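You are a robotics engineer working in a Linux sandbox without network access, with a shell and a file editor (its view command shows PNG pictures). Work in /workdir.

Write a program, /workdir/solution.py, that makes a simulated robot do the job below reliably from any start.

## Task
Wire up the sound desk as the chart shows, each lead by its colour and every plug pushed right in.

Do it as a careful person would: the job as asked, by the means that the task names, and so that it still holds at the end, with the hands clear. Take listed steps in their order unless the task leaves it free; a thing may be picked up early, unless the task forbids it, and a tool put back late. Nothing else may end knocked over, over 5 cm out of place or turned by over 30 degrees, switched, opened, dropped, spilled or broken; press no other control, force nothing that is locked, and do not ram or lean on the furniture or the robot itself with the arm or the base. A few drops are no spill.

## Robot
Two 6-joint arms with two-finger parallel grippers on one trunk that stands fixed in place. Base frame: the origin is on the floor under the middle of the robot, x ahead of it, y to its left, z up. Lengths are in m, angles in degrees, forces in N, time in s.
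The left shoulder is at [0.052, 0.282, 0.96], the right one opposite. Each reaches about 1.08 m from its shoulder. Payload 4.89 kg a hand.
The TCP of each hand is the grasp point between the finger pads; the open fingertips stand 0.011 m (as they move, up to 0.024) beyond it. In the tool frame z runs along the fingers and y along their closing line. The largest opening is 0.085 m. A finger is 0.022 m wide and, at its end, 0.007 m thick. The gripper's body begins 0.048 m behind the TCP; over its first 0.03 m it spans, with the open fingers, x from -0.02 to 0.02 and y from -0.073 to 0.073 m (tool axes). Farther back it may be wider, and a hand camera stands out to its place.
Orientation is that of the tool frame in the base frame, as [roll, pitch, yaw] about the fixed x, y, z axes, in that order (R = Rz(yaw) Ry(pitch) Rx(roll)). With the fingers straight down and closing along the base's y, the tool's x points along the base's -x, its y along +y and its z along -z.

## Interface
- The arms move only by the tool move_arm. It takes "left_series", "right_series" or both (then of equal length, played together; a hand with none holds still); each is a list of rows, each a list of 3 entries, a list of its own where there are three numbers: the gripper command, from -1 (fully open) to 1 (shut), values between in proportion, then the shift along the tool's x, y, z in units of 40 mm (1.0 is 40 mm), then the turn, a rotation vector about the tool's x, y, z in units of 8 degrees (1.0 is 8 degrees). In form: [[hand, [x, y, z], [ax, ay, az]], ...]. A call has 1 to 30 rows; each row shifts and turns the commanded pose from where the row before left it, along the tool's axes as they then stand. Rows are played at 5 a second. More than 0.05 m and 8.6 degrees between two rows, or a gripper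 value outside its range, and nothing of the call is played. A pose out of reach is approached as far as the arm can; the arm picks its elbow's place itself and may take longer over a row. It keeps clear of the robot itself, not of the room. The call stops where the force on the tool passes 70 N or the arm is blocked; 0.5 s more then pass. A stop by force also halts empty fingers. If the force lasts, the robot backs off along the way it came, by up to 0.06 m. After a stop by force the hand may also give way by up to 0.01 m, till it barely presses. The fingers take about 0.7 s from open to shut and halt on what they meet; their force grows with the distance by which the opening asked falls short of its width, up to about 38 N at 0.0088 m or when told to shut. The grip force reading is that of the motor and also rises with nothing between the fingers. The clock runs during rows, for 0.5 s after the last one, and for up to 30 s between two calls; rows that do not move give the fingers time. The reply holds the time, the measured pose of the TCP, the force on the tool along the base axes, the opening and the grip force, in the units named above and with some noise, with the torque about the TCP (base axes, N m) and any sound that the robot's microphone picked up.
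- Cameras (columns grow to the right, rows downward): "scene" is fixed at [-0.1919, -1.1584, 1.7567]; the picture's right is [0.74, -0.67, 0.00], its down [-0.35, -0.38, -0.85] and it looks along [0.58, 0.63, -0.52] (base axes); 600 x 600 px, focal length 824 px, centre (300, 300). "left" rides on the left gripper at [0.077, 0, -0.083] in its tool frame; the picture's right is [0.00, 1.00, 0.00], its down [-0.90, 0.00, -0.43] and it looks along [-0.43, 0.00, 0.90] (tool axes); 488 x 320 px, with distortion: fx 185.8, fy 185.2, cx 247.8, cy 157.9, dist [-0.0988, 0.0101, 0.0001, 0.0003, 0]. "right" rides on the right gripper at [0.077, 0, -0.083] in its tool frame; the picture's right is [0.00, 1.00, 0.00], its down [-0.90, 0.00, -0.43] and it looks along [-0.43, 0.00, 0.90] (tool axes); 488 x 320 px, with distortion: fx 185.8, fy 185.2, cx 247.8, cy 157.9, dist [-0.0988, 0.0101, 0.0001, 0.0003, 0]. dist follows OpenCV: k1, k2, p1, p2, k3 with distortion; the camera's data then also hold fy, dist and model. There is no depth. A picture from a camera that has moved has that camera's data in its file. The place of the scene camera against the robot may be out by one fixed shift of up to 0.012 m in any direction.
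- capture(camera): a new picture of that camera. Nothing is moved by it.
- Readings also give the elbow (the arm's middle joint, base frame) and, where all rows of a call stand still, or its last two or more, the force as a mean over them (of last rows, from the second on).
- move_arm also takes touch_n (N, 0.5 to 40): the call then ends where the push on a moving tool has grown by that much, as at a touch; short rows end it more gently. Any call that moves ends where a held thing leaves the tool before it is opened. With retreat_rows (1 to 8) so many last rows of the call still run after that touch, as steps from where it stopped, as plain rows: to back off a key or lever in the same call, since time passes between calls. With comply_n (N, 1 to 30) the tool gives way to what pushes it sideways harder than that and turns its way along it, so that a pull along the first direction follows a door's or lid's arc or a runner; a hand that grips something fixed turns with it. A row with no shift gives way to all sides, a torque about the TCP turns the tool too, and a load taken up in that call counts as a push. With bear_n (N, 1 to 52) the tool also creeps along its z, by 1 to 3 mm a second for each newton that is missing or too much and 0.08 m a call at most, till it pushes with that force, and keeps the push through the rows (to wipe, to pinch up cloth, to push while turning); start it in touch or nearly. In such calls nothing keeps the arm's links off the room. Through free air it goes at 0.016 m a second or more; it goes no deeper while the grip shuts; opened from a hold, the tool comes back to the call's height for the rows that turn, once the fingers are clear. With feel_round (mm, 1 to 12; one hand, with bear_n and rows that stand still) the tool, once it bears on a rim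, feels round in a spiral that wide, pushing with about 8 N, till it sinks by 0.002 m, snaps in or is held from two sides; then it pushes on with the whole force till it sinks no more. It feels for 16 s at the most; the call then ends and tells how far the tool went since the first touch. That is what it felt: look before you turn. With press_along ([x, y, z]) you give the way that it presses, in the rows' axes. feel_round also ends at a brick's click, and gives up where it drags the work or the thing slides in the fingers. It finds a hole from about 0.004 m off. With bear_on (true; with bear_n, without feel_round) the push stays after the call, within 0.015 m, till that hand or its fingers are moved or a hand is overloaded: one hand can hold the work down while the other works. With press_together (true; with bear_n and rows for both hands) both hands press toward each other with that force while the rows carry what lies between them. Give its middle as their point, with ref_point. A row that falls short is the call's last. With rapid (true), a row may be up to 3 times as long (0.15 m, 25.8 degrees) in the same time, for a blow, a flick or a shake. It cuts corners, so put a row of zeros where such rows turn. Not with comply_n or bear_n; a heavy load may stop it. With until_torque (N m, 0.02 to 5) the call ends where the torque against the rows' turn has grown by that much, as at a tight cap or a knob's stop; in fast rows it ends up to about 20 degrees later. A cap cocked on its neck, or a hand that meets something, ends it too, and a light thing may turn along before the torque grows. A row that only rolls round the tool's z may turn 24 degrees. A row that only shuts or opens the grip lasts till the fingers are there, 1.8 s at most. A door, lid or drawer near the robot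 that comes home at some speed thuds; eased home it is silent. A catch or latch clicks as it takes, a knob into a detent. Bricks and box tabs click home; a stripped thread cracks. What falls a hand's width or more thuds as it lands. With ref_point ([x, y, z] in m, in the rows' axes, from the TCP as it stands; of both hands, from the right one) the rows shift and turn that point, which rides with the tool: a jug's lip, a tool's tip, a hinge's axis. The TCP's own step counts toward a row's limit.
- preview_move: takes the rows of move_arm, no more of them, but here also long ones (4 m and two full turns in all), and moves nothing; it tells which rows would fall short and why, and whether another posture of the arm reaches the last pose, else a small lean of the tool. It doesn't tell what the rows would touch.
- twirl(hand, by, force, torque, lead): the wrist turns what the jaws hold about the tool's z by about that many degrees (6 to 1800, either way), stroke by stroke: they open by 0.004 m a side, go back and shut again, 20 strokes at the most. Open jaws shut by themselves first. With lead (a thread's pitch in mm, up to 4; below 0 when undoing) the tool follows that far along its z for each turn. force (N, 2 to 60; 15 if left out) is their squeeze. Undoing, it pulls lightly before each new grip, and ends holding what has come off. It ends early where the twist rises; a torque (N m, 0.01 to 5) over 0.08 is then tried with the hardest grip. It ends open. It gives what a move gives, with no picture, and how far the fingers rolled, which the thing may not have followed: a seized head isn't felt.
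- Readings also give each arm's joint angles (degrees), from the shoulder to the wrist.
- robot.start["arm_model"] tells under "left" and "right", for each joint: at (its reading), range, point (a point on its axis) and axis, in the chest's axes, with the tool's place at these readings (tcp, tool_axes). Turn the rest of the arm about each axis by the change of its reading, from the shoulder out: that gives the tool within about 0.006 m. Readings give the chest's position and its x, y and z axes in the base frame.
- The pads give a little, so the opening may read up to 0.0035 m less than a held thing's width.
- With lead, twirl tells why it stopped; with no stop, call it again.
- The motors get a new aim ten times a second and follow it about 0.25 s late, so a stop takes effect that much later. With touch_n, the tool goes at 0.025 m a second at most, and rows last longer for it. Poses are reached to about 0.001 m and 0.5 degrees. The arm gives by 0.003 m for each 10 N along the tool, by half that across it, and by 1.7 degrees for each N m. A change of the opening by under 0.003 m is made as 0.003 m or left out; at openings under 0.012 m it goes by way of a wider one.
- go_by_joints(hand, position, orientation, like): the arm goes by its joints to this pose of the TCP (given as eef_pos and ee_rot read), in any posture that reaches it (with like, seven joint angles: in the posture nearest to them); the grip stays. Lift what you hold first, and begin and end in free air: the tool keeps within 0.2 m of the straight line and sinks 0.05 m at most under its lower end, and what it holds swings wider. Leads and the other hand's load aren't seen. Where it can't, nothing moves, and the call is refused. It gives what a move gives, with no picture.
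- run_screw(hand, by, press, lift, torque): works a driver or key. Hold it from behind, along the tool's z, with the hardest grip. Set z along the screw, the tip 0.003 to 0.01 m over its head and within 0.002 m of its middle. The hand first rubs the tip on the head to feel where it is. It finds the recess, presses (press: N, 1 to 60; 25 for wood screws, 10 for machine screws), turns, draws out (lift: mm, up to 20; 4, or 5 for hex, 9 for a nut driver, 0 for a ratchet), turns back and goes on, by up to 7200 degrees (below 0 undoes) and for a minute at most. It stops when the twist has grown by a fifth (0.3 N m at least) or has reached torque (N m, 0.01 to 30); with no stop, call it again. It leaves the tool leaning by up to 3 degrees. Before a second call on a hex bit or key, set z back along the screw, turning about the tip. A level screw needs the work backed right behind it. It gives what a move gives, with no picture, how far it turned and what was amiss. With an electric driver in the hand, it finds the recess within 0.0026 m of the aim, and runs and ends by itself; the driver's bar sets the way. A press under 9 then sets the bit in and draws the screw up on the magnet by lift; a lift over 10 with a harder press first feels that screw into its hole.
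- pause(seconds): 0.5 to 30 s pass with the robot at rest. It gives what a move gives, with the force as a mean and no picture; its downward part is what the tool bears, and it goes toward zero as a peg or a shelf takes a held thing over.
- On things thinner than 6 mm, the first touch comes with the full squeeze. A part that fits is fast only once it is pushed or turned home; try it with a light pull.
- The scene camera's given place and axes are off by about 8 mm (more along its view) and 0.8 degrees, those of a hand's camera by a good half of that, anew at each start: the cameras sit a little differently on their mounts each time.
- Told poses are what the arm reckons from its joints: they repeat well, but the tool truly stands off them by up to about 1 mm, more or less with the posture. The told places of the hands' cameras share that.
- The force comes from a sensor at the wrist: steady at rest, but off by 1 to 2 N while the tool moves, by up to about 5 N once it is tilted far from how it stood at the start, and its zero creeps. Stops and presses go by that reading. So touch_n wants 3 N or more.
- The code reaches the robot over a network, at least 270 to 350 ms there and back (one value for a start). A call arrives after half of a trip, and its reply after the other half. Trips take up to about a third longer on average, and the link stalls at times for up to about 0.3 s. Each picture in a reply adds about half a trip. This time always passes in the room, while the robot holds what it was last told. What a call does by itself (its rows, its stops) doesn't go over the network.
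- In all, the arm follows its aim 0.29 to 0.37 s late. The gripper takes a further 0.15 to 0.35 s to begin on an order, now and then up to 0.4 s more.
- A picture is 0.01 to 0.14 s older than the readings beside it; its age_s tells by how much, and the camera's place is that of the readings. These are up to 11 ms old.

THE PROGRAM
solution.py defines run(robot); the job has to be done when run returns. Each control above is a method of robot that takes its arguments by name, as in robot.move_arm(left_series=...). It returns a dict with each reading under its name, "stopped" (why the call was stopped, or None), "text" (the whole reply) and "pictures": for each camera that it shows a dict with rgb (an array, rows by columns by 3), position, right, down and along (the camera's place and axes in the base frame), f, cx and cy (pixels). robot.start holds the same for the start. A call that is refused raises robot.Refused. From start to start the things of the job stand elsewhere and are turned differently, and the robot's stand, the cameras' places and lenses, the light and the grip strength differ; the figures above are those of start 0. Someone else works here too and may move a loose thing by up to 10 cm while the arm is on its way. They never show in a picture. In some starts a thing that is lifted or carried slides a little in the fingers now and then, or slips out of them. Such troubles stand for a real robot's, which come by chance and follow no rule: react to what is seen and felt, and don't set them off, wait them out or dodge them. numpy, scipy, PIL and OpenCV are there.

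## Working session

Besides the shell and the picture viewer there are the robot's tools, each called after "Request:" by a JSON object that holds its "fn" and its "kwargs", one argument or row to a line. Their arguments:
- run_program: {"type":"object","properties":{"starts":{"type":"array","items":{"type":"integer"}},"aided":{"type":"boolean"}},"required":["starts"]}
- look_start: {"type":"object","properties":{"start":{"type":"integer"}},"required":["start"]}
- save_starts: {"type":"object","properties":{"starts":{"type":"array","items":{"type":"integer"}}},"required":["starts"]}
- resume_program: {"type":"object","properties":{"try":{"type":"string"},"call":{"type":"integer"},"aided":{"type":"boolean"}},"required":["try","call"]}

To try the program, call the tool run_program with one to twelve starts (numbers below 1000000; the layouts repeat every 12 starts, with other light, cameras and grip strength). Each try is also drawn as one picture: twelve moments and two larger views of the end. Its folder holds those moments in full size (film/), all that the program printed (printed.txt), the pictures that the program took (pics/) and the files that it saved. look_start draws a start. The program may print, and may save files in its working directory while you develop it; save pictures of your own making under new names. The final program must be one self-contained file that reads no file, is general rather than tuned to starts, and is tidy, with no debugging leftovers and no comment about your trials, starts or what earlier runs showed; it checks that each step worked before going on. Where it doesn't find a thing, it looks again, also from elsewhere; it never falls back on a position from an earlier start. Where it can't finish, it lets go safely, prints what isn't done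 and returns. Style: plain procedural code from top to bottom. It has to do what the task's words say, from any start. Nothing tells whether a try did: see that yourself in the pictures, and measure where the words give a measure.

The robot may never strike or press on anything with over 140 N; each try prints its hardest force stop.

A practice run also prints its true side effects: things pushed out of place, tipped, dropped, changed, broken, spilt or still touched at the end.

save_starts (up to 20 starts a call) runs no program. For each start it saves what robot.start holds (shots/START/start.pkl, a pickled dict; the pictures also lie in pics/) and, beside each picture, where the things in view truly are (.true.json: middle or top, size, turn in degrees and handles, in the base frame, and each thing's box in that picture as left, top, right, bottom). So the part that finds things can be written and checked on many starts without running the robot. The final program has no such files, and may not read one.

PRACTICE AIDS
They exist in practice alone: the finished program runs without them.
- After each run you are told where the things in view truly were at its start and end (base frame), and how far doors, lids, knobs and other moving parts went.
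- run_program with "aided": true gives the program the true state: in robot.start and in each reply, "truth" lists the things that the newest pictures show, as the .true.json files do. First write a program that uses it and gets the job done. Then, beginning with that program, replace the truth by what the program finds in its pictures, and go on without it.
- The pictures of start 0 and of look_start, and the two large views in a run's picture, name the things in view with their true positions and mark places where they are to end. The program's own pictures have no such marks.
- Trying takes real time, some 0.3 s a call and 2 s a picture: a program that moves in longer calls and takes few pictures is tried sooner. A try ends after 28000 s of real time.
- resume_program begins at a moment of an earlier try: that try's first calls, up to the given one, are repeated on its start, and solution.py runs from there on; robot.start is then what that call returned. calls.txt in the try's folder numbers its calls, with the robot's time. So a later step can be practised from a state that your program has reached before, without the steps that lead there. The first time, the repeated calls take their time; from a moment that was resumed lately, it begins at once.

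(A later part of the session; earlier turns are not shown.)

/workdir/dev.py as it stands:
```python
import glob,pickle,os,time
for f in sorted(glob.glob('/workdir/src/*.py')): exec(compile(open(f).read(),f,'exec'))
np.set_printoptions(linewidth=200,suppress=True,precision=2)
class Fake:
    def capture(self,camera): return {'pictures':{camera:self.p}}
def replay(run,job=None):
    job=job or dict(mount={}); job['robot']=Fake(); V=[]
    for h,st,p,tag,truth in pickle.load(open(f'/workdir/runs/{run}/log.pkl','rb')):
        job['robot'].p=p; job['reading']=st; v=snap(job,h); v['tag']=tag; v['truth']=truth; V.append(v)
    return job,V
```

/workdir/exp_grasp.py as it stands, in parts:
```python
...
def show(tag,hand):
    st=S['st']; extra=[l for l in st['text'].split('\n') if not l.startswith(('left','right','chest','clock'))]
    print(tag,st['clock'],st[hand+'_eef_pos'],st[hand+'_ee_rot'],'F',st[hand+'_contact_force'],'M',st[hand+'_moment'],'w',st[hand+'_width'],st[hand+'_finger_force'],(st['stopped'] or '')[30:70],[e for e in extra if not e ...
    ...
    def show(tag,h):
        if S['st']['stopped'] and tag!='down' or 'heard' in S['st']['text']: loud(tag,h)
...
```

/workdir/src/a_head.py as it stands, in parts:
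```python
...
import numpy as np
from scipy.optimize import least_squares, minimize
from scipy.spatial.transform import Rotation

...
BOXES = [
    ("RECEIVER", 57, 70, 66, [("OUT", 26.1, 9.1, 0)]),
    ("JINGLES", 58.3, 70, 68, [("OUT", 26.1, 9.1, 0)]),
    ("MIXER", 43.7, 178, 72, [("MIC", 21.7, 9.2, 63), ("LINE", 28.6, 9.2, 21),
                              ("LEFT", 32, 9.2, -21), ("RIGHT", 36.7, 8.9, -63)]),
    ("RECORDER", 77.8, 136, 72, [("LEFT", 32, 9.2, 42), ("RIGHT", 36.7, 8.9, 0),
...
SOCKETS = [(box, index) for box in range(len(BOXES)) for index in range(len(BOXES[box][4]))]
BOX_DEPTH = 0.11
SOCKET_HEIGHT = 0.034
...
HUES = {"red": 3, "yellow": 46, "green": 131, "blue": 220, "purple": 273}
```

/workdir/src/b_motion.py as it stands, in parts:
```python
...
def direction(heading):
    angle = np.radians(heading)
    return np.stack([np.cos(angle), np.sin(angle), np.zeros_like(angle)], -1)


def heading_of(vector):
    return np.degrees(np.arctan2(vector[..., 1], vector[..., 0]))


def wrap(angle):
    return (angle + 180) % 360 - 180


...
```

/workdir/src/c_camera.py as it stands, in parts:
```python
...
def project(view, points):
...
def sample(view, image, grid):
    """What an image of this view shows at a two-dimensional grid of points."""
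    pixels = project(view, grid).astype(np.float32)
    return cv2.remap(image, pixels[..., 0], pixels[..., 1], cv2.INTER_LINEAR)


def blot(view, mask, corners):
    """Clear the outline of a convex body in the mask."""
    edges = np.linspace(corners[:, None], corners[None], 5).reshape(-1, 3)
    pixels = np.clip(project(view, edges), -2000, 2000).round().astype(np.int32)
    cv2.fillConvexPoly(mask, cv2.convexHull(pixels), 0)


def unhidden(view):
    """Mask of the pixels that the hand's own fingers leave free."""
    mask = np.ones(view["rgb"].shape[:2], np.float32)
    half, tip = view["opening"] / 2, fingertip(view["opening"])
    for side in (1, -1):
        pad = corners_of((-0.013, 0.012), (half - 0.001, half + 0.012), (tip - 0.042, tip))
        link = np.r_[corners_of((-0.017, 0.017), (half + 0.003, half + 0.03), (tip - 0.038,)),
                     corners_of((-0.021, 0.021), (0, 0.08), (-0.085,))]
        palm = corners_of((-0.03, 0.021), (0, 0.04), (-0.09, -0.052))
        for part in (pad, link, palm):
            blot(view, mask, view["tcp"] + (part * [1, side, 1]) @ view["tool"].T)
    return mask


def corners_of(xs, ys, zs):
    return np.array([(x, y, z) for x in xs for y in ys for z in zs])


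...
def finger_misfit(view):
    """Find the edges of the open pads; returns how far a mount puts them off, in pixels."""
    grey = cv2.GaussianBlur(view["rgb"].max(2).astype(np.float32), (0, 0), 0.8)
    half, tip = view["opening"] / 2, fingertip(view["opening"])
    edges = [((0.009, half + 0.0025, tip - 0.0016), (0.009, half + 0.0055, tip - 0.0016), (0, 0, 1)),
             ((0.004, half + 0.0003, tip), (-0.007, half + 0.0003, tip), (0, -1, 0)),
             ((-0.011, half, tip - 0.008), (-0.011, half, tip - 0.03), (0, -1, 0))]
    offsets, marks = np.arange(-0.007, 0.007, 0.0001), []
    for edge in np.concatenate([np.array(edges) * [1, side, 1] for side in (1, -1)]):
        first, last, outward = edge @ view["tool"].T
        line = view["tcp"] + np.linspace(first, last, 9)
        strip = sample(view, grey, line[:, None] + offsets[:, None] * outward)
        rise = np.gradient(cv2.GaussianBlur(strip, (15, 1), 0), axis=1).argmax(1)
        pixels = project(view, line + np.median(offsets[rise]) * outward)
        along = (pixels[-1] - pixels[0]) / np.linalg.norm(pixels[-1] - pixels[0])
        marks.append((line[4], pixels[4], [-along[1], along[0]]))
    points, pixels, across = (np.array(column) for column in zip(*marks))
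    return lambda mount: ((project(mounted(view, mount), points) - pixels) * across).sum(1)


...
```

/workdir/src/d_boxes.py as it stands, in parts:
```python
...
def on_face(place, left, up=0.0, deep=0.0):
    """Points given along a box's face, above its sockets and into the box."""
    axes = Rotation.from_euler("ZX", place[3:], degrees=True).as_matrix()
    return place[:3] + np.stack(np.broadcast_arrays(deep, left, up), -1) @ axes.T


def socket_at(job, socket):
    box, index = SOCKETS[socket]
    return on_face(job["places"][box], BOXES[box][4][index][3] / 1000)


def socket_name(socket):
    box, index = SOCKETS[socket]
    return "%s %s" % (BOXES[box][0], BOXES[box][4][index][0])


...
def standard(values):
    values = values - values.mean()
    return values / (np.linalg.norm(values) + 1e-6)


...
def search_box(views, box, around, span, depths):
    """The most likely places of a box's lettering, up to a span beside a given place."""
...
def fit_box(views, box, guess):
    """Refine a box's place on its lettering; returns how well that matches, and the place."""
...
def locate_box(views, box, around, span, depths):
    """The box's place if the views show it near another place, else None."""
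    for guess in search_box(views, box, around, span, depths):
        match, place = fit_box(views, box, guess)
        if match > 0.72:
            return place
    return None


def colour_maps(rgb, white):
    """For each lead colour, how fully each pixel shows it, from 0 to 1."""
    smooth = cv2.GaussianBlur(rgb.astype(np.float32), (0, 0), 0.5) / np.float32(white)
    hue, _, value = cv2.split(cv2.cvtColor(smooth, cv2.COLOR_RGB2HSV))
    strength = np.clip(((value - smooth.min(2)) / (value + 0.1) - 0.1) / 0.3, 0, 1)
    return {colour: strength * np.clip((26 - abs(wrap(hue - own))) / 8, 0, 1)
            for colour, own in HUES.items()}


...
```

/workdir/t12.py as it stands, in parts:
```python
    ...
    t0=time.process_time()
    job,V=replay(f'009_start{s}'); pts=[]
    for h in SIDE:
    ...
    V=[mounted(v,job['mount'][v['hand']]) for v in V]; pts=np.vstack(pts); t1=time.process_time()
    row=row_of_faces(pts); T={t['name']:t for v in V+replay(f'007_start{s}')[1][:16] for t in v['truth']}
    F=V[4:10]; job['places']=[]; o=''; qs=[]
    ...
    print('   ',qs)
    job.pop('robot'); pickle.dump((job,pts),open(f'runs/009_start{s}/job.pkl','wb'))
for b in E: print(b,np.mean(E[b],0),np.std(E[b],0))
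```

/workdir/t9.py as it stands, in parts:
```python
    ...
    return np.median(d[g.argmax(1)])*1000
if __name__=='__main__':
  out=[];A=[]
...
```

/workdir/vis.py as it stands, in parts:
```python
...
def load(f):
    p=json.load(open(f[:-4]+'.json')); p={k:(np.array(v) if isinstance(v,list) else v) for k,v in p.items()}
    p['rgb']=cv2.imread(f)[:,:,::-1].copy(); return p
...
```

```bash
cd /workdir && python3 - <<'E'
p='src/c_camera.py'; s=open(p).read()
s=s.replace("tip - 0.0016","tip - 0.001").replace("half + 0.0003","half + 0.0002")
a=s.index('def blot('); b=s.index('def unhidden(')
s=s[:a]+s[b:]
s=s.replace('''            blot(view, mask, view["tcp"] + (part * [1, side, 1]) @ view["tool"].T)
''','''            corners = view["tcp"] + (part * [1, side, 1]) @ view["tool"].T
            pixels = project(view, np.linspace(corners[:, None], corners[None], 5).reshape(-1, 3))
            cv2.fillConvexPoly(mask, cv2.convexHull(pixels.round().astype(np.int32)), 0)
''')
open(p,'w').write(s)
p='src/d_boxes.py'; s=open(p).read()
s=s.replace('''    for guess in search_box(views, box, around, span, depths):
        match, place = fit_box(views, box, guess)
        if match > 0.72:
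            return place
    return None
''','''    fits = [fit_box(views, box, guess) for guess in search_box(views, box, around, span, depths)]
    match, place = max(fits, key=lambda fit: fit[0])
    return place if match > 0.67 else None
''')
s=s.replace("np.clip((26 - abs(wrap(hue - own))) / 8, 0, 1)","np.clip((21 - abs(wrap(hue - own))) / 7, 0, 1)")
s=s.replace('''def socket_name''','''def box_corners(job, box):
    half, height = BOXES[box][2] / 2000, BOXES[box][3] / 1000
    corners = corners_of((-half, half), (-SOCKET_HEIGHT, height - SOCKET_HEIGHT), (0, BOX_DEPTH))
    return on_face(job["places"][box], *corners.T)


def box_gap(job, points):
    """Distance from each point to the nearest box."""
    gaps = []
    for place, (_, _, width, height, _) in zip(job["places"], BOXES):
        half = np.array([BOX_DEPTH, width / 1000, height / 1000]) / 2
        local = (points - place[:3]) @ Rotation.from_euler("z", place[3], degrees=True).as_matrix()
        beyond = abs(local - [half[0], 0, half[2] - SOCKET_HEIGHT]) - half
        gaps.append(np.linalg.norm(np.maximum(beyond, 0), axis=-1))
    return np.min(gaps, axis=0)


def socket_name''')
open(p,'w').write(s)
p='src/a_head.py'; s=open(p).read()
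s=s.replace("= 0.018\n","= 0.0186\n").replace("0.0232","0.0226")
s=s.replace("from scipy.spatial.transform","from scipy.spatial import cKDTree\nfrom scipy.spatial.transform").replace("from scipy.optimize","from scipy.ndimage import map_coordinates\nfrom scipy.optimize")
s+='''
# A plug, measured from the middle of its coloured barrel, and a lead as a chain of links.
BARREL_RADIUS = 0.007
BARREL_END = 0.015
BOOT_END = 0.024
PIN_END = 0.046
LINK = 0.063
LINKS = 6
'''
open(p,'w').write(s)
E
cat > src/e_leads.py <<'E'


# ---------------------------------------------------------------- leads
# A plug is [x, y, z, heading]: the middle of its barrel, and where its pin points.

def level_grid(job, low, high, cell):
    """Points over a rectangle of the table, at the height of a lying plug's axis."""
    xs, ys = np.meshgrid(np.arange(low[0], high[0], cell), np.arange(low[1], high[1], cell),
                         indexing="ij")
    return np.stack([xs, ys, np.full_like(xs, job["table"] + BARREL_RADIUS)], -1)


def measure_table(job, views):
    """Find the table's near edge, and the colour that each camera gives its top."""
    edges = []
    for view in views:
        front, y = job["rail"][0], view["eye"][1]
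        grid = level_grid(job, (front - 0.4, y - 0.15), (front - 0.04, y + 0.15), 0.001)
        flat = sample(view, view["rgb"].astype(np.float32), grid - [0, 0, BARREL_RADIUS])
        job["white"][view["hand"]] = np.median(flat[-150:], axis=(0, 1))
        profile = np.median(flat.mean(2), axis=1)
        first = np.flatnonzero(profile > 0)[0] + 3
        edges.append(grid[first + 3 + abs(profile[first + 6:] - profile[first:-6]).argmax(), 0, 0])
    job["edge"] = max(edges)


def seated_plug(job, socket):
    heading = job["places"][SOCKETS[socket][0]][3]
    return np.r_[socket_at(job, socket) - BARREL_END * direction(heading), heading]


def plug_points(plug, first=-BOOT_END, last=PIN_END):
    """Points that cover a stretch of a plug."""
    along, aside = np.meshgrid(np.linspace(first, last, 12), (-0.006, 0.006))
    return (plug[:3] + along.reshape(-1, 1) * direction(plug[3])
            + aside.reshape(-1, 1) * direction(plug[3] + 90))


def table_picture(job, views, low, high, cell):
    """The lead colours and the brightness on a rectangle of the table, as seen from above."""
    grid = level_grid(job, low, high, cell)
    bodies = [box_corners(job, box) for box in range(len(BOXES))]
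    bodies += [plug_points(seated_plug(job, socket), -BARREL_END, BARREL_END) + [0, 0, rise]
               for socket in job["seated"] for rise in (-0.004, 0.006)]
    picture = {"grid": grid, "cell": cell, "eyes": np.full(grid.shape, 9.0),
               "layers": {name: np.zeros(grid.shape[:2], np.float32) for name in [*HUES, "grey"]}}
    for view in views:
        eye, hidden = view["eye"], np.zeros(grid.shape[:2], np.uint8)
        for body in bodies:
            spread = (eye[2] - grid[0, 0, 2]) / np.maximum(eye[2] - body[:, 2:], 0.01)
            cells = (eye + (body - eye) * spread - grid[0, 0])[:, 1::-1] / cell
            cv2.fillConvexPoly(hidden, cv2.convexHull(cells.round().astype(np.int32)), 1)
        hidden = cv2.dilate(hidden, np.ones((round(0.003 / cell) * 2 + 1,) * 2, np.uint8))
        take = ((hidden == 0) & (sample(view, unhidden(view), grid) > 0.99)
                & (grid[..., 0] > job["edge"] - 0.01) & ((grid - eye) @ view["axes"][:, 2] > 0.02)
                & (np.linalg.norm(grid - eye, axis=2) < np.linalg.norm(grid - picture["eyes"], axis=2)))
        white = job["white"][view["hand"]]
        layers = colour_maps(view["rgb"], white)
        layers["grey"] = (view["rgb"].mean(2) / white.mean()).astype(np.float32)
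        for name, layer in layers.items():
            picture["layers"][name][take] = sample(view, layer, grid)[take]
        picture["eyes"][take] = eye
    return picture


def value_at(picture, layer, points):
    cells = (points - picture["grid"][0, 0])[..., :2] / picture["cell"]
    return map_coordinates(picture["layers"][layer], np.moveaxis(cells, -1, 0), order=1)


def fit_plug(picture, colour, point):
    """The plug whose barrel best fits a blob of its colour, and how well it fits."""
    along, aside = np.meshgrid(np.linspace(-0.024, 0.024, 33), np.linspace(-0.014, 0.014, 21))
    shape = standard(np.clip((0.019 - abs(along)) / 0.004, 0, 1)
                     * np.clip((0.0095 - abs(aside)) / 0.003, 0, 1))
    units = np.array([0.001, 0.001, 4])

    def match(guess):
        x, y, heading = guess * units
        points = ([x, y, 0] + along[..., None] * direction(heading)
                  + aside[..., None] * direction(heading + 90))
        return (standard(value_at(picture, colour, points)) * shape).sum()

    guess = max((np.r_[point[:2], heading] / units for heading in range(0, 180, 15)), key=match)
    best = minimize(lambda guess: -match(guess), guess, method="Nelder-Mead",
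                    options={"initial_simplex": guess + np.eye(4, 3), "xatol": 0.05, "fatol": 1e-4})
    x, y, heading = best.x * units
    centre = np.array([x, y, point[2]])

    def tail(heading):
        boot = centre - np.linspace(0.018, 0.023, 4)[:, None] * direction(heading)
        fan = direction(heading + np.linspace(-30, 30, 9))[:, None]
        cord = boot[-1] - np.linspace(0.005, 0.03, 12)[:, None] * fan
        return value_at(picture, colour, cord).mean(1).max() - value_at(picture, "grey", boot).mean()

    return -best.fun, np.r_[centre, wrap(max(heading, heading + 180, key=tail))]


def find_plugs(picture, colour, count):
    """Up to so many plugs of a colour, the clearest first."""
    blobs = cv2.GaussianBlur(picture["layers"][colour], (0, 0), 0.005 / picture["cell"])
    found = []
    for _ in range(count + 4):
        row, column = np.unravel_index(blobs.argmax(), blobs.shape)
        if blobs[row, column] < 0.45:
            break
        cv2.circle(blobs, (int(column), int(row)), round(0.02 / picture["cell"]), 0, -1)
        match, plug = fit_plug(picture, colour, picture["grid"][row, column])
        if match > 0.7 and all(np.linalg.norm((plug - other)[:2]) > 0.012 for _, other in found):
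            found.append((match, plug))
    return [plug for _, plug in sorted(found, key=lambda entry: -entry[0])[:count]]


def trace_cord(picture, colour, point, heading):
    """Points along a cord, a sixth of a link apart, for as far as it can be followed."""
    points, misses, turns = [point], 0, np.arange(-32, 33, 4)
    while len(points) <= 6 * LINKS - 2 and misses < 4:
        ahead = points[-1] + np.linspace(0.004, 0.022, 10)[:, None, None] * direction(heading + turns)
        seen = np.average(value_at(picture, colour, ahead), axis=0, weights=np.linspace(2, 1, 10))
        best = (seen - abs(turns) / 300).argmax()
        misses = misses + 1 if seen[best] < 0.2 else 0
        heading += turns[best]
        points.append(points[-1] + LINK / 6 * direction(heading))
    return np.array(points[:len(points) - misses])


def cord_points(job, picture, colour):
    """Where a colour lies on the table; a cord is raised near a plug that is plugged in."""
    shown = picture["layers"][colour] > 0.4
    seen, eyes = picture["grid"][shown], picture["eyes"][shown]
    points = seen
    ends = [seated_plug(job, socket) for socket in job["seated"] if job["chart"][socket] == colour]
    for _ in range(2 if ends else 0):
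        distance = np.min([np.linalg.norm((points - end[:3])[:, :2], axis=1) for end in ends], 0)
        height = np.interp(distance, (0.06, 0.17), (SOCKET_HEIGHT - BARREL_RADIUS, 0))
        points = seen + (eyes - seen) * (height / (eyes - seen)[:, 2])[:, None]
    return np.vstack([points] + [plug_points(end, -0.04, BARREL_END) for end in ends])


def barrel_ends(job, view, colour, centre, heading):
    """How far ahead of their expected places the rear and the front of a barrel show."""
    along, aside = np.meshgrid(np.arange(-0.04, 0.04, 0.0002), np.linspace(-0.002, 0.002, 5))
    grid = (centre + [0, 0, BARREL_RADIUS] + along[..., None] * direction(heading)
            + aside[..., None] * direction(heading + 90))
    return grid, along[0]
E
cat > t14.py <<'E'
from dev import *
def setup(s):
    job,pts=pickle.load(open(f'runs/009_start{s}/job.pkl','rb')); job.update(white={},seated=[],chart='yellow green yellow green blue red blue red purple purple'.split())
    job['table']=np.median([p[2] for p in job['places']])-SOCKET_HEIGHT; job['rail']=job['places'][2]
    _,V=replay(f'009_start{s}',job); measure_table(job,V[-2:]); return job,V
def tplugs(T,col):
    L=[t for t in T if t['name']==col+' lead']; out=[]
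    for t in T:
        if t['name']==col+' plug' and L:
            c=np.array(t['centre']); k=np.array(L[0]['corners']); e=k[np.argmin(abs(np.linalg.norm(k-c,axis=1)-0.033))]; h=heading_of(c-e); out.append(np.r_[c-0.011*direction(h),h])
    return out
if __name__=='__main__':
  ims=[];EE=[];CL=[]
  for s in range(12,24):
    job,V=setup(s); t0=time.process_time()
    pic=table_picture(job,V[-2:],(job['edge']-0.01,-0.72),(job['rail'][0]+0.16,0.72),0.0015); o=''
    im=np.repeat(pic['layers']['grey'][...,None],3,2)*120
    for c,b in zip(HUES,[(0,0,255),(0,255,255),(0,255,0),(255,80,0),(255,0,200)]):
        a=pic['layers'][c][...,None]; im=im*(1-a)+a*b
    im=im.astype(np.uint8).copy(); px=lambda p:tuple(((p-pic['grid'][0,0])[1::-1]/0.0015).round().astype(int))
    for c in HUES:
        P=find_plugs(pic,c,2); T=tplugs(V[-2]['truth'],c)+tplugs(V[-1]['truth'],c); o+=f' {c[0]}{len(P)}'
        for p in P:
            t=min(T,key=lambda t:np.linalg.norm((t-p)[:2])); e=np.r_[(p-t)[:2]*1000,wrap(p[3]-t[3])]; EE.append(e)
            if abs(e[:2]).max()>5 or abs(e[2])>10: o+=str(e)
            tr=trace_cord(pic,c,p[:3]-LINK/3*direction(p[3]),p[3]+180); o+=f':{len(tr)}'
            cv2.line(im,px(p[:3]),px(p[:3]+PIN_END*direction(p[3])),(255,255,255),1)
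            for q in tr: cv2.circle(im,px(q),1,(255,255,255),-1)
    t1=time.process_time()-t0
    _,V7=replay(f'007_start{s}',job)
    for v,c in zip([v for v in V7 if v['tag']=='above'],['red','green','green']):
        pc=table_picture(job,[v],v['tcp']-0.1,v['tcp']+0.1,0.0007); P=find_plugs(pc,c,1)
        if not P: continue
        p=P[0]; t=min(tplugs(v['truth'],c),key=lambda t:np.linalg.norm((t-p)[:2])); CL.append([(p-t)[:3]@direction(t[3])*1000,(p-t)[:3]@direction(t[3]+90)*1000,wrap(p[3]-t[3])])
    print(s,round(job['edge'],3),round(job['table'],4),o,round(t1,1)); ims.append(im[::-1,::-1][:290])
  print(np.mean(EE,0),np.std(EE,0),len(CL),np.mean(CL,0),np.std(CL,0))
  cv2.imwrite('v/a.png',np.vstack([np.hstack([ims[i],ims[j]]) for i,j in ((0,2),(3,7),(9,11))]))
E
python3 t12.py | tail -5; python3 t14.py
```

```text
0 [  2.21 -35.05   0.03  -0.39   0.12] [  6.26 110.91   0.45   0.43   0.48]
1 [0.15 0.01 0.27 0.36 0.59] [0.58 0.54 0.58 0.13 0.15]
2 [ 0.19 -0.32  0.16  0.05  0.15] [0.41 0.46 0.67 0.16 0.1 ]
3 [ 0.31 -0.24  0.06  0.15  0.08] [0.52 0.36 0.68 0.23 0.18]
4 [ 0.07 -0.08  0.33  0.36  0.32] [0.45 0.58 0.79 0.3  0.95]
12 0.581 0.7398  r2:35:35 y0 g2:35:35 b2:35:35 p2:35:35 0.5
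13 0.581 0.7399  r2:35:35 y0 g2:35:35 b2:35:35 p2:35:35 0.5
14 0.581 0.7405  r2:35:35 y0 g2:35:35 b2:35:35 p2:35:35 0.4
15 0.581 0.7403  r2:35:35 y2:35:35 g2:35:35 b2:35:35 p2:35:35 0.5
16 0.582 0.7404  r2:35:35 y0 g2:35:35 b2:35:35 p2:35:35 0.5
17 0.581 0.7392  r2:35:35 y0 g2:35:35 b2:35:35 p2:35:35 0.5
18 0.58 0.7398  r2:35:35 y0 g2:35:35 b2:35:35 p2:35:35 0.5
19 0.581 0.7397  r2:35:35 y0 g2:35:35 b2:35:35 p2:35:35 0.5
20 0.581 0.7402  r2:35:35 y0 g2:35:35 b2:35:35 p2:35:35 0.5
21 0.581 0.74  r2:35:35 y0 g2:35:35 b2:35:35 p2:35:35 0.5
22 0.582 0.7409  r2:35:35 y2:35:35 g2:35:35 b2:35:35 p2:35:35 0.5
23 0.583 0.7414  r2:35:35 y0 g2:35:35 b2:35:35 p2:35:35 0.4
[ 0.08  0.07 -0.15] [0.72 2.51 1.41] 35 [ 3.23 -0.02 -0.23] [0.75 0.4  1.04]
```

View /workdir/v/a.png

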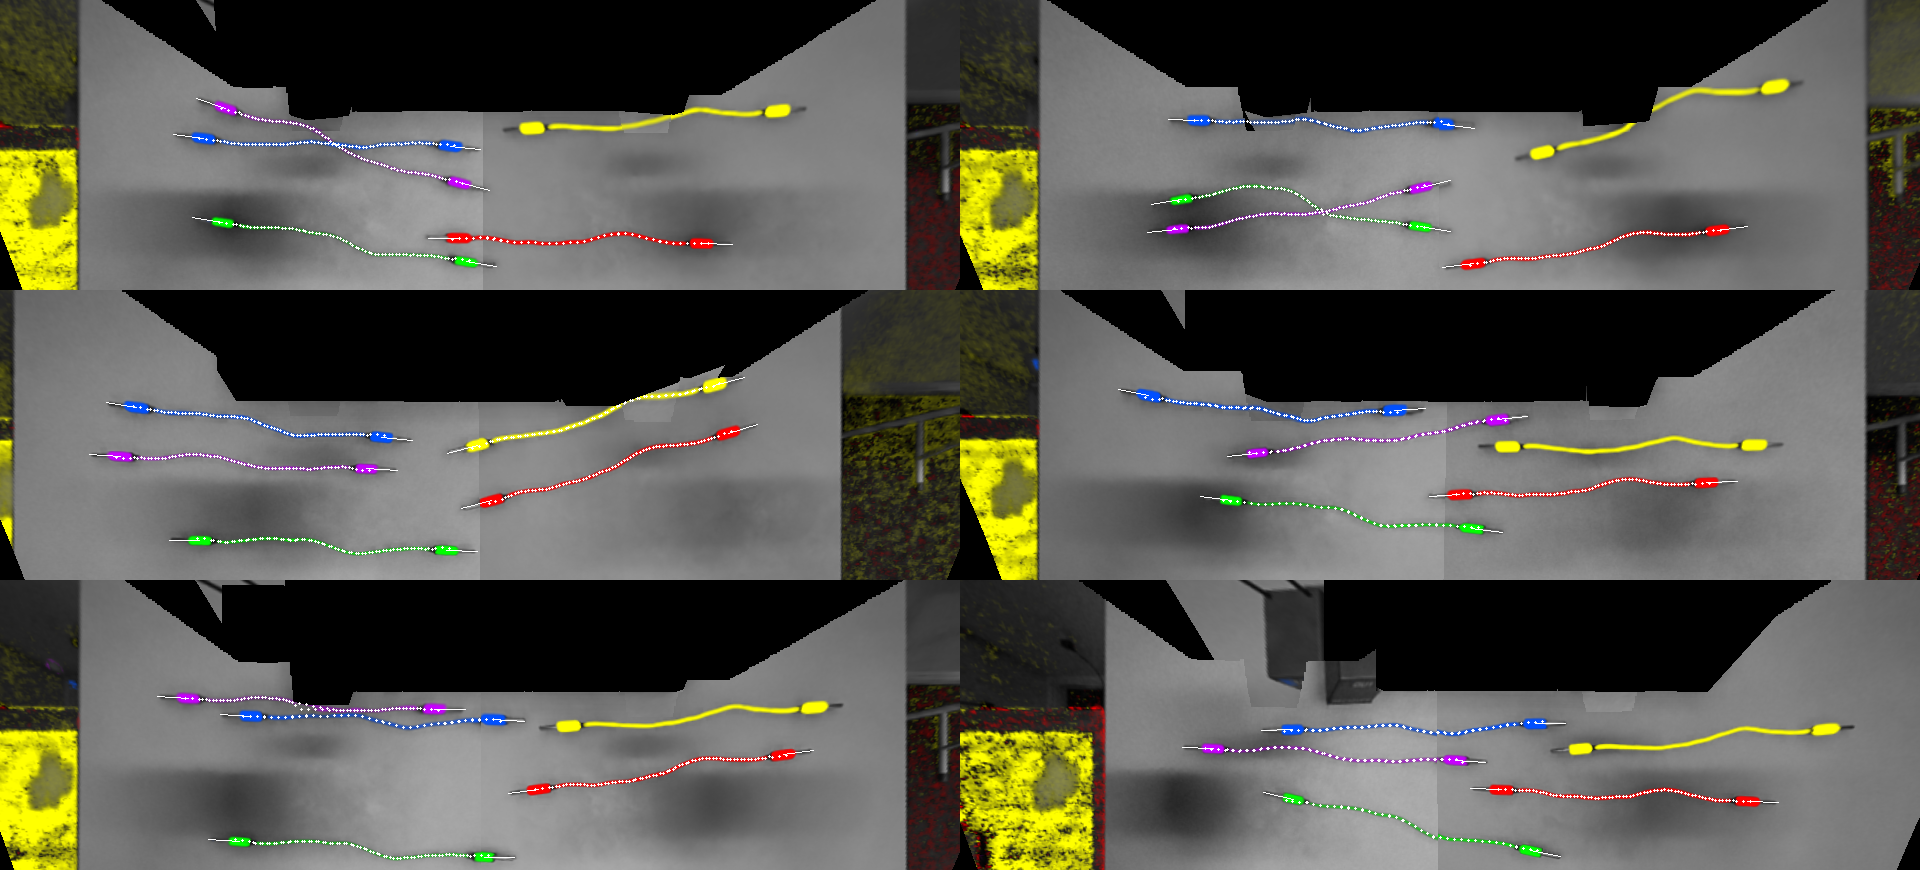

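```bash
cd /workdir && ls && wc -l src/*.py && cat src/a_head.py src/b_motion.py src/c_camera.py
```

```text
d7.py
dev.py
exp_base.py
exp_grasp.py
kin.py
mont.py
pics
runs
shots
solution.py
src
start0
t1.py
t10.py
t11.py
t12.py
t13.py
t14.py
t2.py
t3.py
t4.py
t5.py
t6.py
t7.py
t8.py
t9.py
v
vis.py
   44 src/a_head.py
   94 src/b_motion.py
  140 src/c_camera.py
  172 src/d_boxes.py
  145 src/e_leads.py
  595 total
"""Wire up the sound desk as its chart shows.

The hand cameras are calibrated, the boxes are found by their lettering and the chart is
read. Then, one plug at a time: look at the table, choose the easiest next step (plug a plug
in, or first move it to where it can be gripped), do it and check it.
"""
import re

import cv2
import numpy as np
from scipy.ndimage import map_coordinates
from scipy.optimize import least_squares, minimize
from scipy.spatial import cKDTree
from scipy.spatial.transform import Rotation

SIDE = {"left": 1, "right": -1}
OPEN = 0.085

# The boxes in the chart's order, sizes in mm: name and its printed width, the box's width and
# height, and for each socket its label, the label's width and height and its offset to the left.
BOXES = [
    ("RECEIVER", 57, 70, 66, [("OUT", 26.1, 9.1, 0)]),
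    ("JINGLES", 58.3, 70, 68, [("OUT", 26.1, 9.1, 0)]),
    ("MIXER", 43.7, 178, 72, [("MIC", 21.7, 9.2, 63), ("LINE", 28.6, 9.2, 21),
                              ("LEFT", 32, 9.2, -21), ("RIGHT", 36.7, 8.9, -63)]),
    ("RECORDER", 77.8, 136, 72, [("LEFT", 32, 9.2, 42), ("RIGHT", 36.7, 8.9, 0),
                                 ("MONITOR", 36.4, 5.8, -42)]),
    ("SPEAKER", 65.5, 80, 136, [("INPUT", 36.4, 9.1, 0)]),
]
SOCKETS = [(box, index) for box in range(len(BOXES)) for index in range(len(BOXES[box][4]))]
BOX_DEPTH = 0.11
SOCKET_HEIGHT = 0.034
LABEL_ABOVE_SOCKET = 0.0186
NAME_BELOW_SOCKET = 0.0226

HUES = {"red": 3, "yellow": 46, "green": 131, "blue": 220, "purple": 273}

# A plug, measured from the middle of its coloured barrel, and a lead as a chain of links.
BARREL_RADIUS = 0.007
BARREL_END = 0.015
BOOT_END = 0.024
PIN_END = 0.046
LINK = 0.063
LINKS = 6


# ---------------------------------------------------------------- arm geometry
# A pose is [x, y, z, heading, tilt, lean]: the fingers point down and close across the
# heading, tilt turns them forward along it, and lean rolls the hand about it.

def axes_of(pose):
    pose = np.asarray(pose, float)
    angles = np.stack([pose[..., 3], pose[..., 5], 180 - pose[..., 4]], -1)
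    return Rotation.from_euler("ZXY", angles, degrees=True).as_matrix()


def pose_of(job, hand):
    turn = Rotation.from_euler("xyz", job["reading"][hand + "_ee_rot"], degrees=True)
    heading, lean, pitch = (turn * Rotation.from_euler("y", np.pi)).as_euler("ZXY", degrees=True)
    return np.r_[job["reading"][hand + "_eef_pos"], heading, -pitch, lean]


def direction(heading):
    angle = np.radians(heading)
    return np.stack([np.cos(angle), np.sin(angle), np.zeros_like(angle)], -1)


def heading_of(vector):
    return np.degrees(np.arctan2(vector[..., 1], vector[..., 0]))


def wrap(angle):
    return (angle + 180) % 360 - 180


def moved(pose, x=0.0, y=0.0, z=0.0):
    return pose + np.array([x, y, z, 0, 0, 0])


def reaches(hand, poses):
    """Whether the arm gets to each pose with some bend left in its elbow and wrist."""
    poses = np.atleast_2d(poses)
    side, fingers = SIDE[hand], axes_of(poses)[:, :, 2]
    wrist = poses[:, :3] - 0.242 * fingers - [0.06, 0.42 * side, 0.96]
    swing = heading_of(wrist) + side * np.degrees(np.arcsin(0.134 / np.hypot(*wrist[:, :2].T)))
    offset = np.cross(fingers, direction(swing + 90))
    wrist -= 0.1 * offset / np.linalg.norm(offset, axis=1, keepdims=True)
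    stretch = np.hypot((wrist * direction(swing)).sum(1), wrist[:, 2])
    return (stretch < 0.803) & (abs(poses[:, 3] - swing) < 165) & (abs(poses[:, 3]) < 172)


def fingertip(opening):
    """How far the fingertips stand beyond the TCP."""
    return 0.024 - 0.013 * (opening / OPEN) ** 2


# ---------------------------------------------------------------- moving

def between(waypoints, step):
    """Poses along the waypoints, at most one row apart."""
    poses = [np.asarray(waypoints[0], float)]
    for goal in waypoints[1:]:
        change = goal - poses[-1]
        count = max(np.linalg.norm(change[:3]) / step, np.linalg.norm(change[3:]) / 7, 1)
        poses += list(np.linspace(poses[-1], goal, int(np.ceil(count)) + 1)[1:])
    return np.array(poses)


def move(job, paths, step=0.04, rest=0, **options):
    """Play the waypoints of one or both hands; returns why it stopped early, or None."""
    series = {}
    for hand, waypoints in paths.items():
        poses = between([pose_of(job, hand)] + list(waypoints), step)
        axes = axes_of(poses)
        series[hand] = [
            [(axes[i].T @ (poses[i + 1, :3] - poses[i, :3]) / 0.04).tolist(),
             (Rotation.from_matrix(axes[i].T @ axes[i + 1]).as_rotvec(degrees=True) / 8).tolist()]
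            for i in range(len(poses) - 1)]
    count = max(len(rows) for rows in series.values()) + rest
    job["heard"] = ""
    for first in range(0, count, 30):
        call = {}
        for hand, rows in series.items():
            rows = rows + [[[0, 0, 0], [0, 0, 0]]] * (count - len(rows))
            grip = 1 - 2 * job["opening"][hand] / OPEN
            call[hand + "_series"] = [[grip] + row for row in rows[first:first + 30]]
        job["reading"] = job["robot"].move_arm(**call, **options)
        job["heard"] += "".join(re.findall("heard:.*", job["reading"]["text"]))
        if job["reading"]["stopped"]:
            return job["reading"]["stopped"]
    return None


def set_fingers(job, hand, opening):
    """Open or shut the fingers in place; returns the width that they reach."""
    job["opening"][hand] = opening
    move(job, {hand: []}, rest=3)
    return job["reading"][hand + "_width"]


# ---------------------------------------------------------------- cameras

def snap(job, hand):
    """A picture of a hand's camera, together with the tool's pose."""
    picture = job["robot"].capture(camera=hand)["pictures"][hand]
    pose = pose_of(job, hand)
    view = {"hand": hand, "rgb": picture["rgb"], "tcp": pose[:3], "tool": axes_of(pose),
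            "opening": job["reading"][hand + "_width"], "dist": np.array(picture["dist"], float),
            "lens": np.array([[picture["f"], 0, picture["cx"] - 0.5],
                              [0, picture["fy"], picture["cy"] - 0.5], [0, 0, 1]])}
    if hand not in job["mount"]:
        axes = np.column_stack([picture["right"], picture["down"], picture["along"]])
        job["mount"][hand] = np.r_[view["tool"].T @ (picture["position"] - pose[:3]),
                                   Rotation.from_matrix(view["tool"].T @ axes).as_rotvec()]
    return mounted(view, job["mount"][hand])


def mounted(view, mount):
    """The view, with the camera at the given place and turn in the tool frame."""
    return dict(view, eye=view["tcp"] + view["tool"] @ mount[:3],
                axes=view["tool"] @ Rotation.from_rotvec(mount[3:]).as_matrix())


def project(view, points):
    local = (points - view["eye"]) @ view["axes"]
    x, y = np.moveaxis(local[..., :2] / np.maximum(local[..., 2:], 1e-3), -1, 0)
    k1, k2, p1, p2, k3 = view["dist"]
    r2 = np.minimum(x * x + y * y, 4)
    scale = 1 + r2 * (k1 + r2 * (k2 + r2 * k3))
    bent = np.stack([x * scale + 2 * p1 * x * y + p2 * (r2 + 2 * x * x),
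                     y * scale + 2 * p2 * x * y + p1 * (r2 + 2 * y * y)], -1)
    return bent * np.diag(view["lens"])[:2] + view["lens"][:2, 2]


def rays_of(view, pixels):
    """Camera-frame rays through the pixels."""
    flat = cv2.undistortPointsIter(np.reshape(pixels, (-1, 1, 2)).astype(float), view["lens"],
                                   view["dist"], None, None, (cv2.TERM_CRITERIA_COUNT, 20, 0))
    return np.c_[flat[:, 0], np.ones(len(flat))]


def sample(view, image, grid):
    """What an image of this view shows at a two-dimensional grid of points."""
    pixels = project(view, grid).astype(np.float32)
    return cv2.remap(image, pixels[..., 0], pixels[..., 1], cv2.INTER_LINEAR)


def unhidden(view):
    """Mask of the pixels that the hand's own fingers leave free."""
    mask = np.ones(view["rgb"].shape[:2], np.float32)
    half, tip = view["opening"] / 2, fingertip(view["opening"])
    for side in (1, -1):
        pad = corners_of((-0.013, 0.012), (half - 0.001, half + 0.012), (tip - 0.042, tip))
        link = np.r_[corners_of((-0.017, 0.017), (half + 0.003, half + 0.03), (tip - 0.038,)),
                     corners_of((-0.021, 0.021), (0, 0.08), (-0.085,))]
        palm = corners_of((-0.03, 0.021), (0, 0.04), (-0.09, -0.052))
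        for part in (pad, link, palm):
            corners = view["tcp"] + (part * [1, side, 1]) @ view["tool"].T
            pixels = project(view, np.linspace(corners[:, None], corners[None], 5).reshape(-1, 3))
            cv2.fillConvexPoly(mask, cv2.convexHull(pixels.round().astype(np.int32)), 0)
    return mask


def corners_of(xs, ys, zs):
    return np.array([(x, y, z) for x in xs for y in ys for z in zs])


def matched_features(views):
    """Pairs of views and the rays along which both see the same feature."""
    sift, features, pairs = cv2.SIFT_create(contrastThreshold=0.02), [], []
    for view in views:
        grey = cv2.cvtColor(view["rgb"], cv2.COLOR_RGB2GRAY)
        grey = cv2.resize(grey, None, fx=2, fy=2, interpolation=cv2.INTER_CUBIC)
        mask = cv2.resize(unhidden(view).astype(np.uint8), None, fx=2, fy=2)
        spots, looks = sift.detectAndCompute(grey, mask)
        features.append((rays_of(view, cv2.KeyPoint_convert(spots) / 2 - 0.375), looks))
    for i, (rays, looks) in enumerate(features):
        for j, (other_rays, other_looks) in enumerate(features[:i]):
            for best, second in cv2.BFMatcher().knnMatch(looks, other_looks, k=2):
                if best.distance < 0.7 * second.distance:
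                    pairs.append((i, j, rays[best.queryIdx], other_rays[best.trainIdx]))
    return [np.array(column) for column in zip(*pairs)]


def triangulate(views, mount, pairs):
    """For each pair of rays: by how many pixels they miss each other, and where they meet."""
    placed = [mounted(view, mount) for view in views]
    eyes, axes = (np.array([view[key] for view in placed]) for key in ("eye", "axes"))
    i, j, a, b = pairs
    a, b = np.einsum("nij,nj->ni", axes[i], a), np.einsum("nij,nj->ni", axes[j], b)
    base, normal = eyes[j] - eyes[i], np.cross(a, b)
    slopes = np.c_[np.einsum("nji,nj->ni", axes[i], np.cross(b, base))[:, :2],
                   np.einsum("nji,nj->ni", axes[j], np.cross(base, a))[:, :2]]
    miss = views[0]["lens"][0, 0] * (normal * base).sum(1) / np.linalg.norm(slopes, axis=1)
    depth = (np.cross(base, b) * normal).sum(1) / (normal * normal).sum(1)
    return miss, eyes[i] + a * depth[:, None], depth


def finger_misfit(view):
    """Find the edges of the open pads; returns how far a mount puts them off, in pixels."""
    grey = cv2.GaussianBlur(view["rgb"].max(2).astype(np.float32), (0, 0), 0.8)
    half, tip = view["opening"] / 2, fingertip(view["opening"])
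    edges = [((0.009, half + 0.0025, tip - 0.001), (0.009, half + 0.0055, tip - 0.001), (0, 0, 1)),
             ((0.004, half + 0.0002, tip), (-0.007, half + 0.0002, tip), (0, -1, 0)),
             ((-0.011, half, tip - 0.008), (-0.011, half, tip - 0.03), (0, -1, 0))]
    offsets, marks = np.arange(-0.007, 0.007, 0.0001), []
    for edge in np.concatenate([np.array(edges) * [1, side, 1] for side in (1, -1)]):
        first, last, outward = edge @ view["tool"].T
        line = view["tcp"] + np.linspace(first, last, 9)
        strip = sample(view, grey, line[:, None] + offsets[:, None] * outward)
        rise = np.gradient(cv2.GaussianBlur(strip, (15, 1), 0), axis=1).argmax(1)
        pixels = project(view, line + np.median(offsets[rise]) * outward)
        along = (pixels[-1] - pixels[0]) / np.linalg.norm(pixels[-1] - pixels[0])
        marks.append((line[4], pixels[4], [-along[1], along[0]]))
    points, pixels, across = (np.array(column) for column in zip(*marks))
    return lambda mount: ((project(mounted(view, mount), points) - pixels) * across).sum(1)


def calibrate(job, hand, views, finger_view):
    """Fit the camera's mount to its views and to its fingers; returns the points it saw."""
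    mount = job["mount"][hand]
    pairs = matched_features(views)
    miss, _, depth = triangulate(views, mount, pairs)
    pairs = [column[(abs(miss) < 8) & (depth > 0.1) & (depth < 0.7)] for column in pairs]
    if len(pairs[0]) < 50:
        raise RuntimeError("too little is seen to calibrate the %s camera" % hand)

    def scene_misfit(mount):
        miss = triangulate(views, mount, pairs)[0]
        return miss / np.sqrt(np.hypot(0.3, miss))

    mount = least_squares(scene_misfit, mount, loss="cauchy", x_scale=0.001).x
    fingers = finger_misfit(mounted(finger_view, mount))
    mount = least_squares(lambda mount: np.r_[scene_misfit(mount), np.repeat(fingers(mount), 40)],
                          mount, loss="cauchy", x_scale=0.001).x
    job["mount"][hand] = mount
    miss, points, _ = triangulate(views, mount, pairs)
    return points[abs(miss) < 0.6]
```

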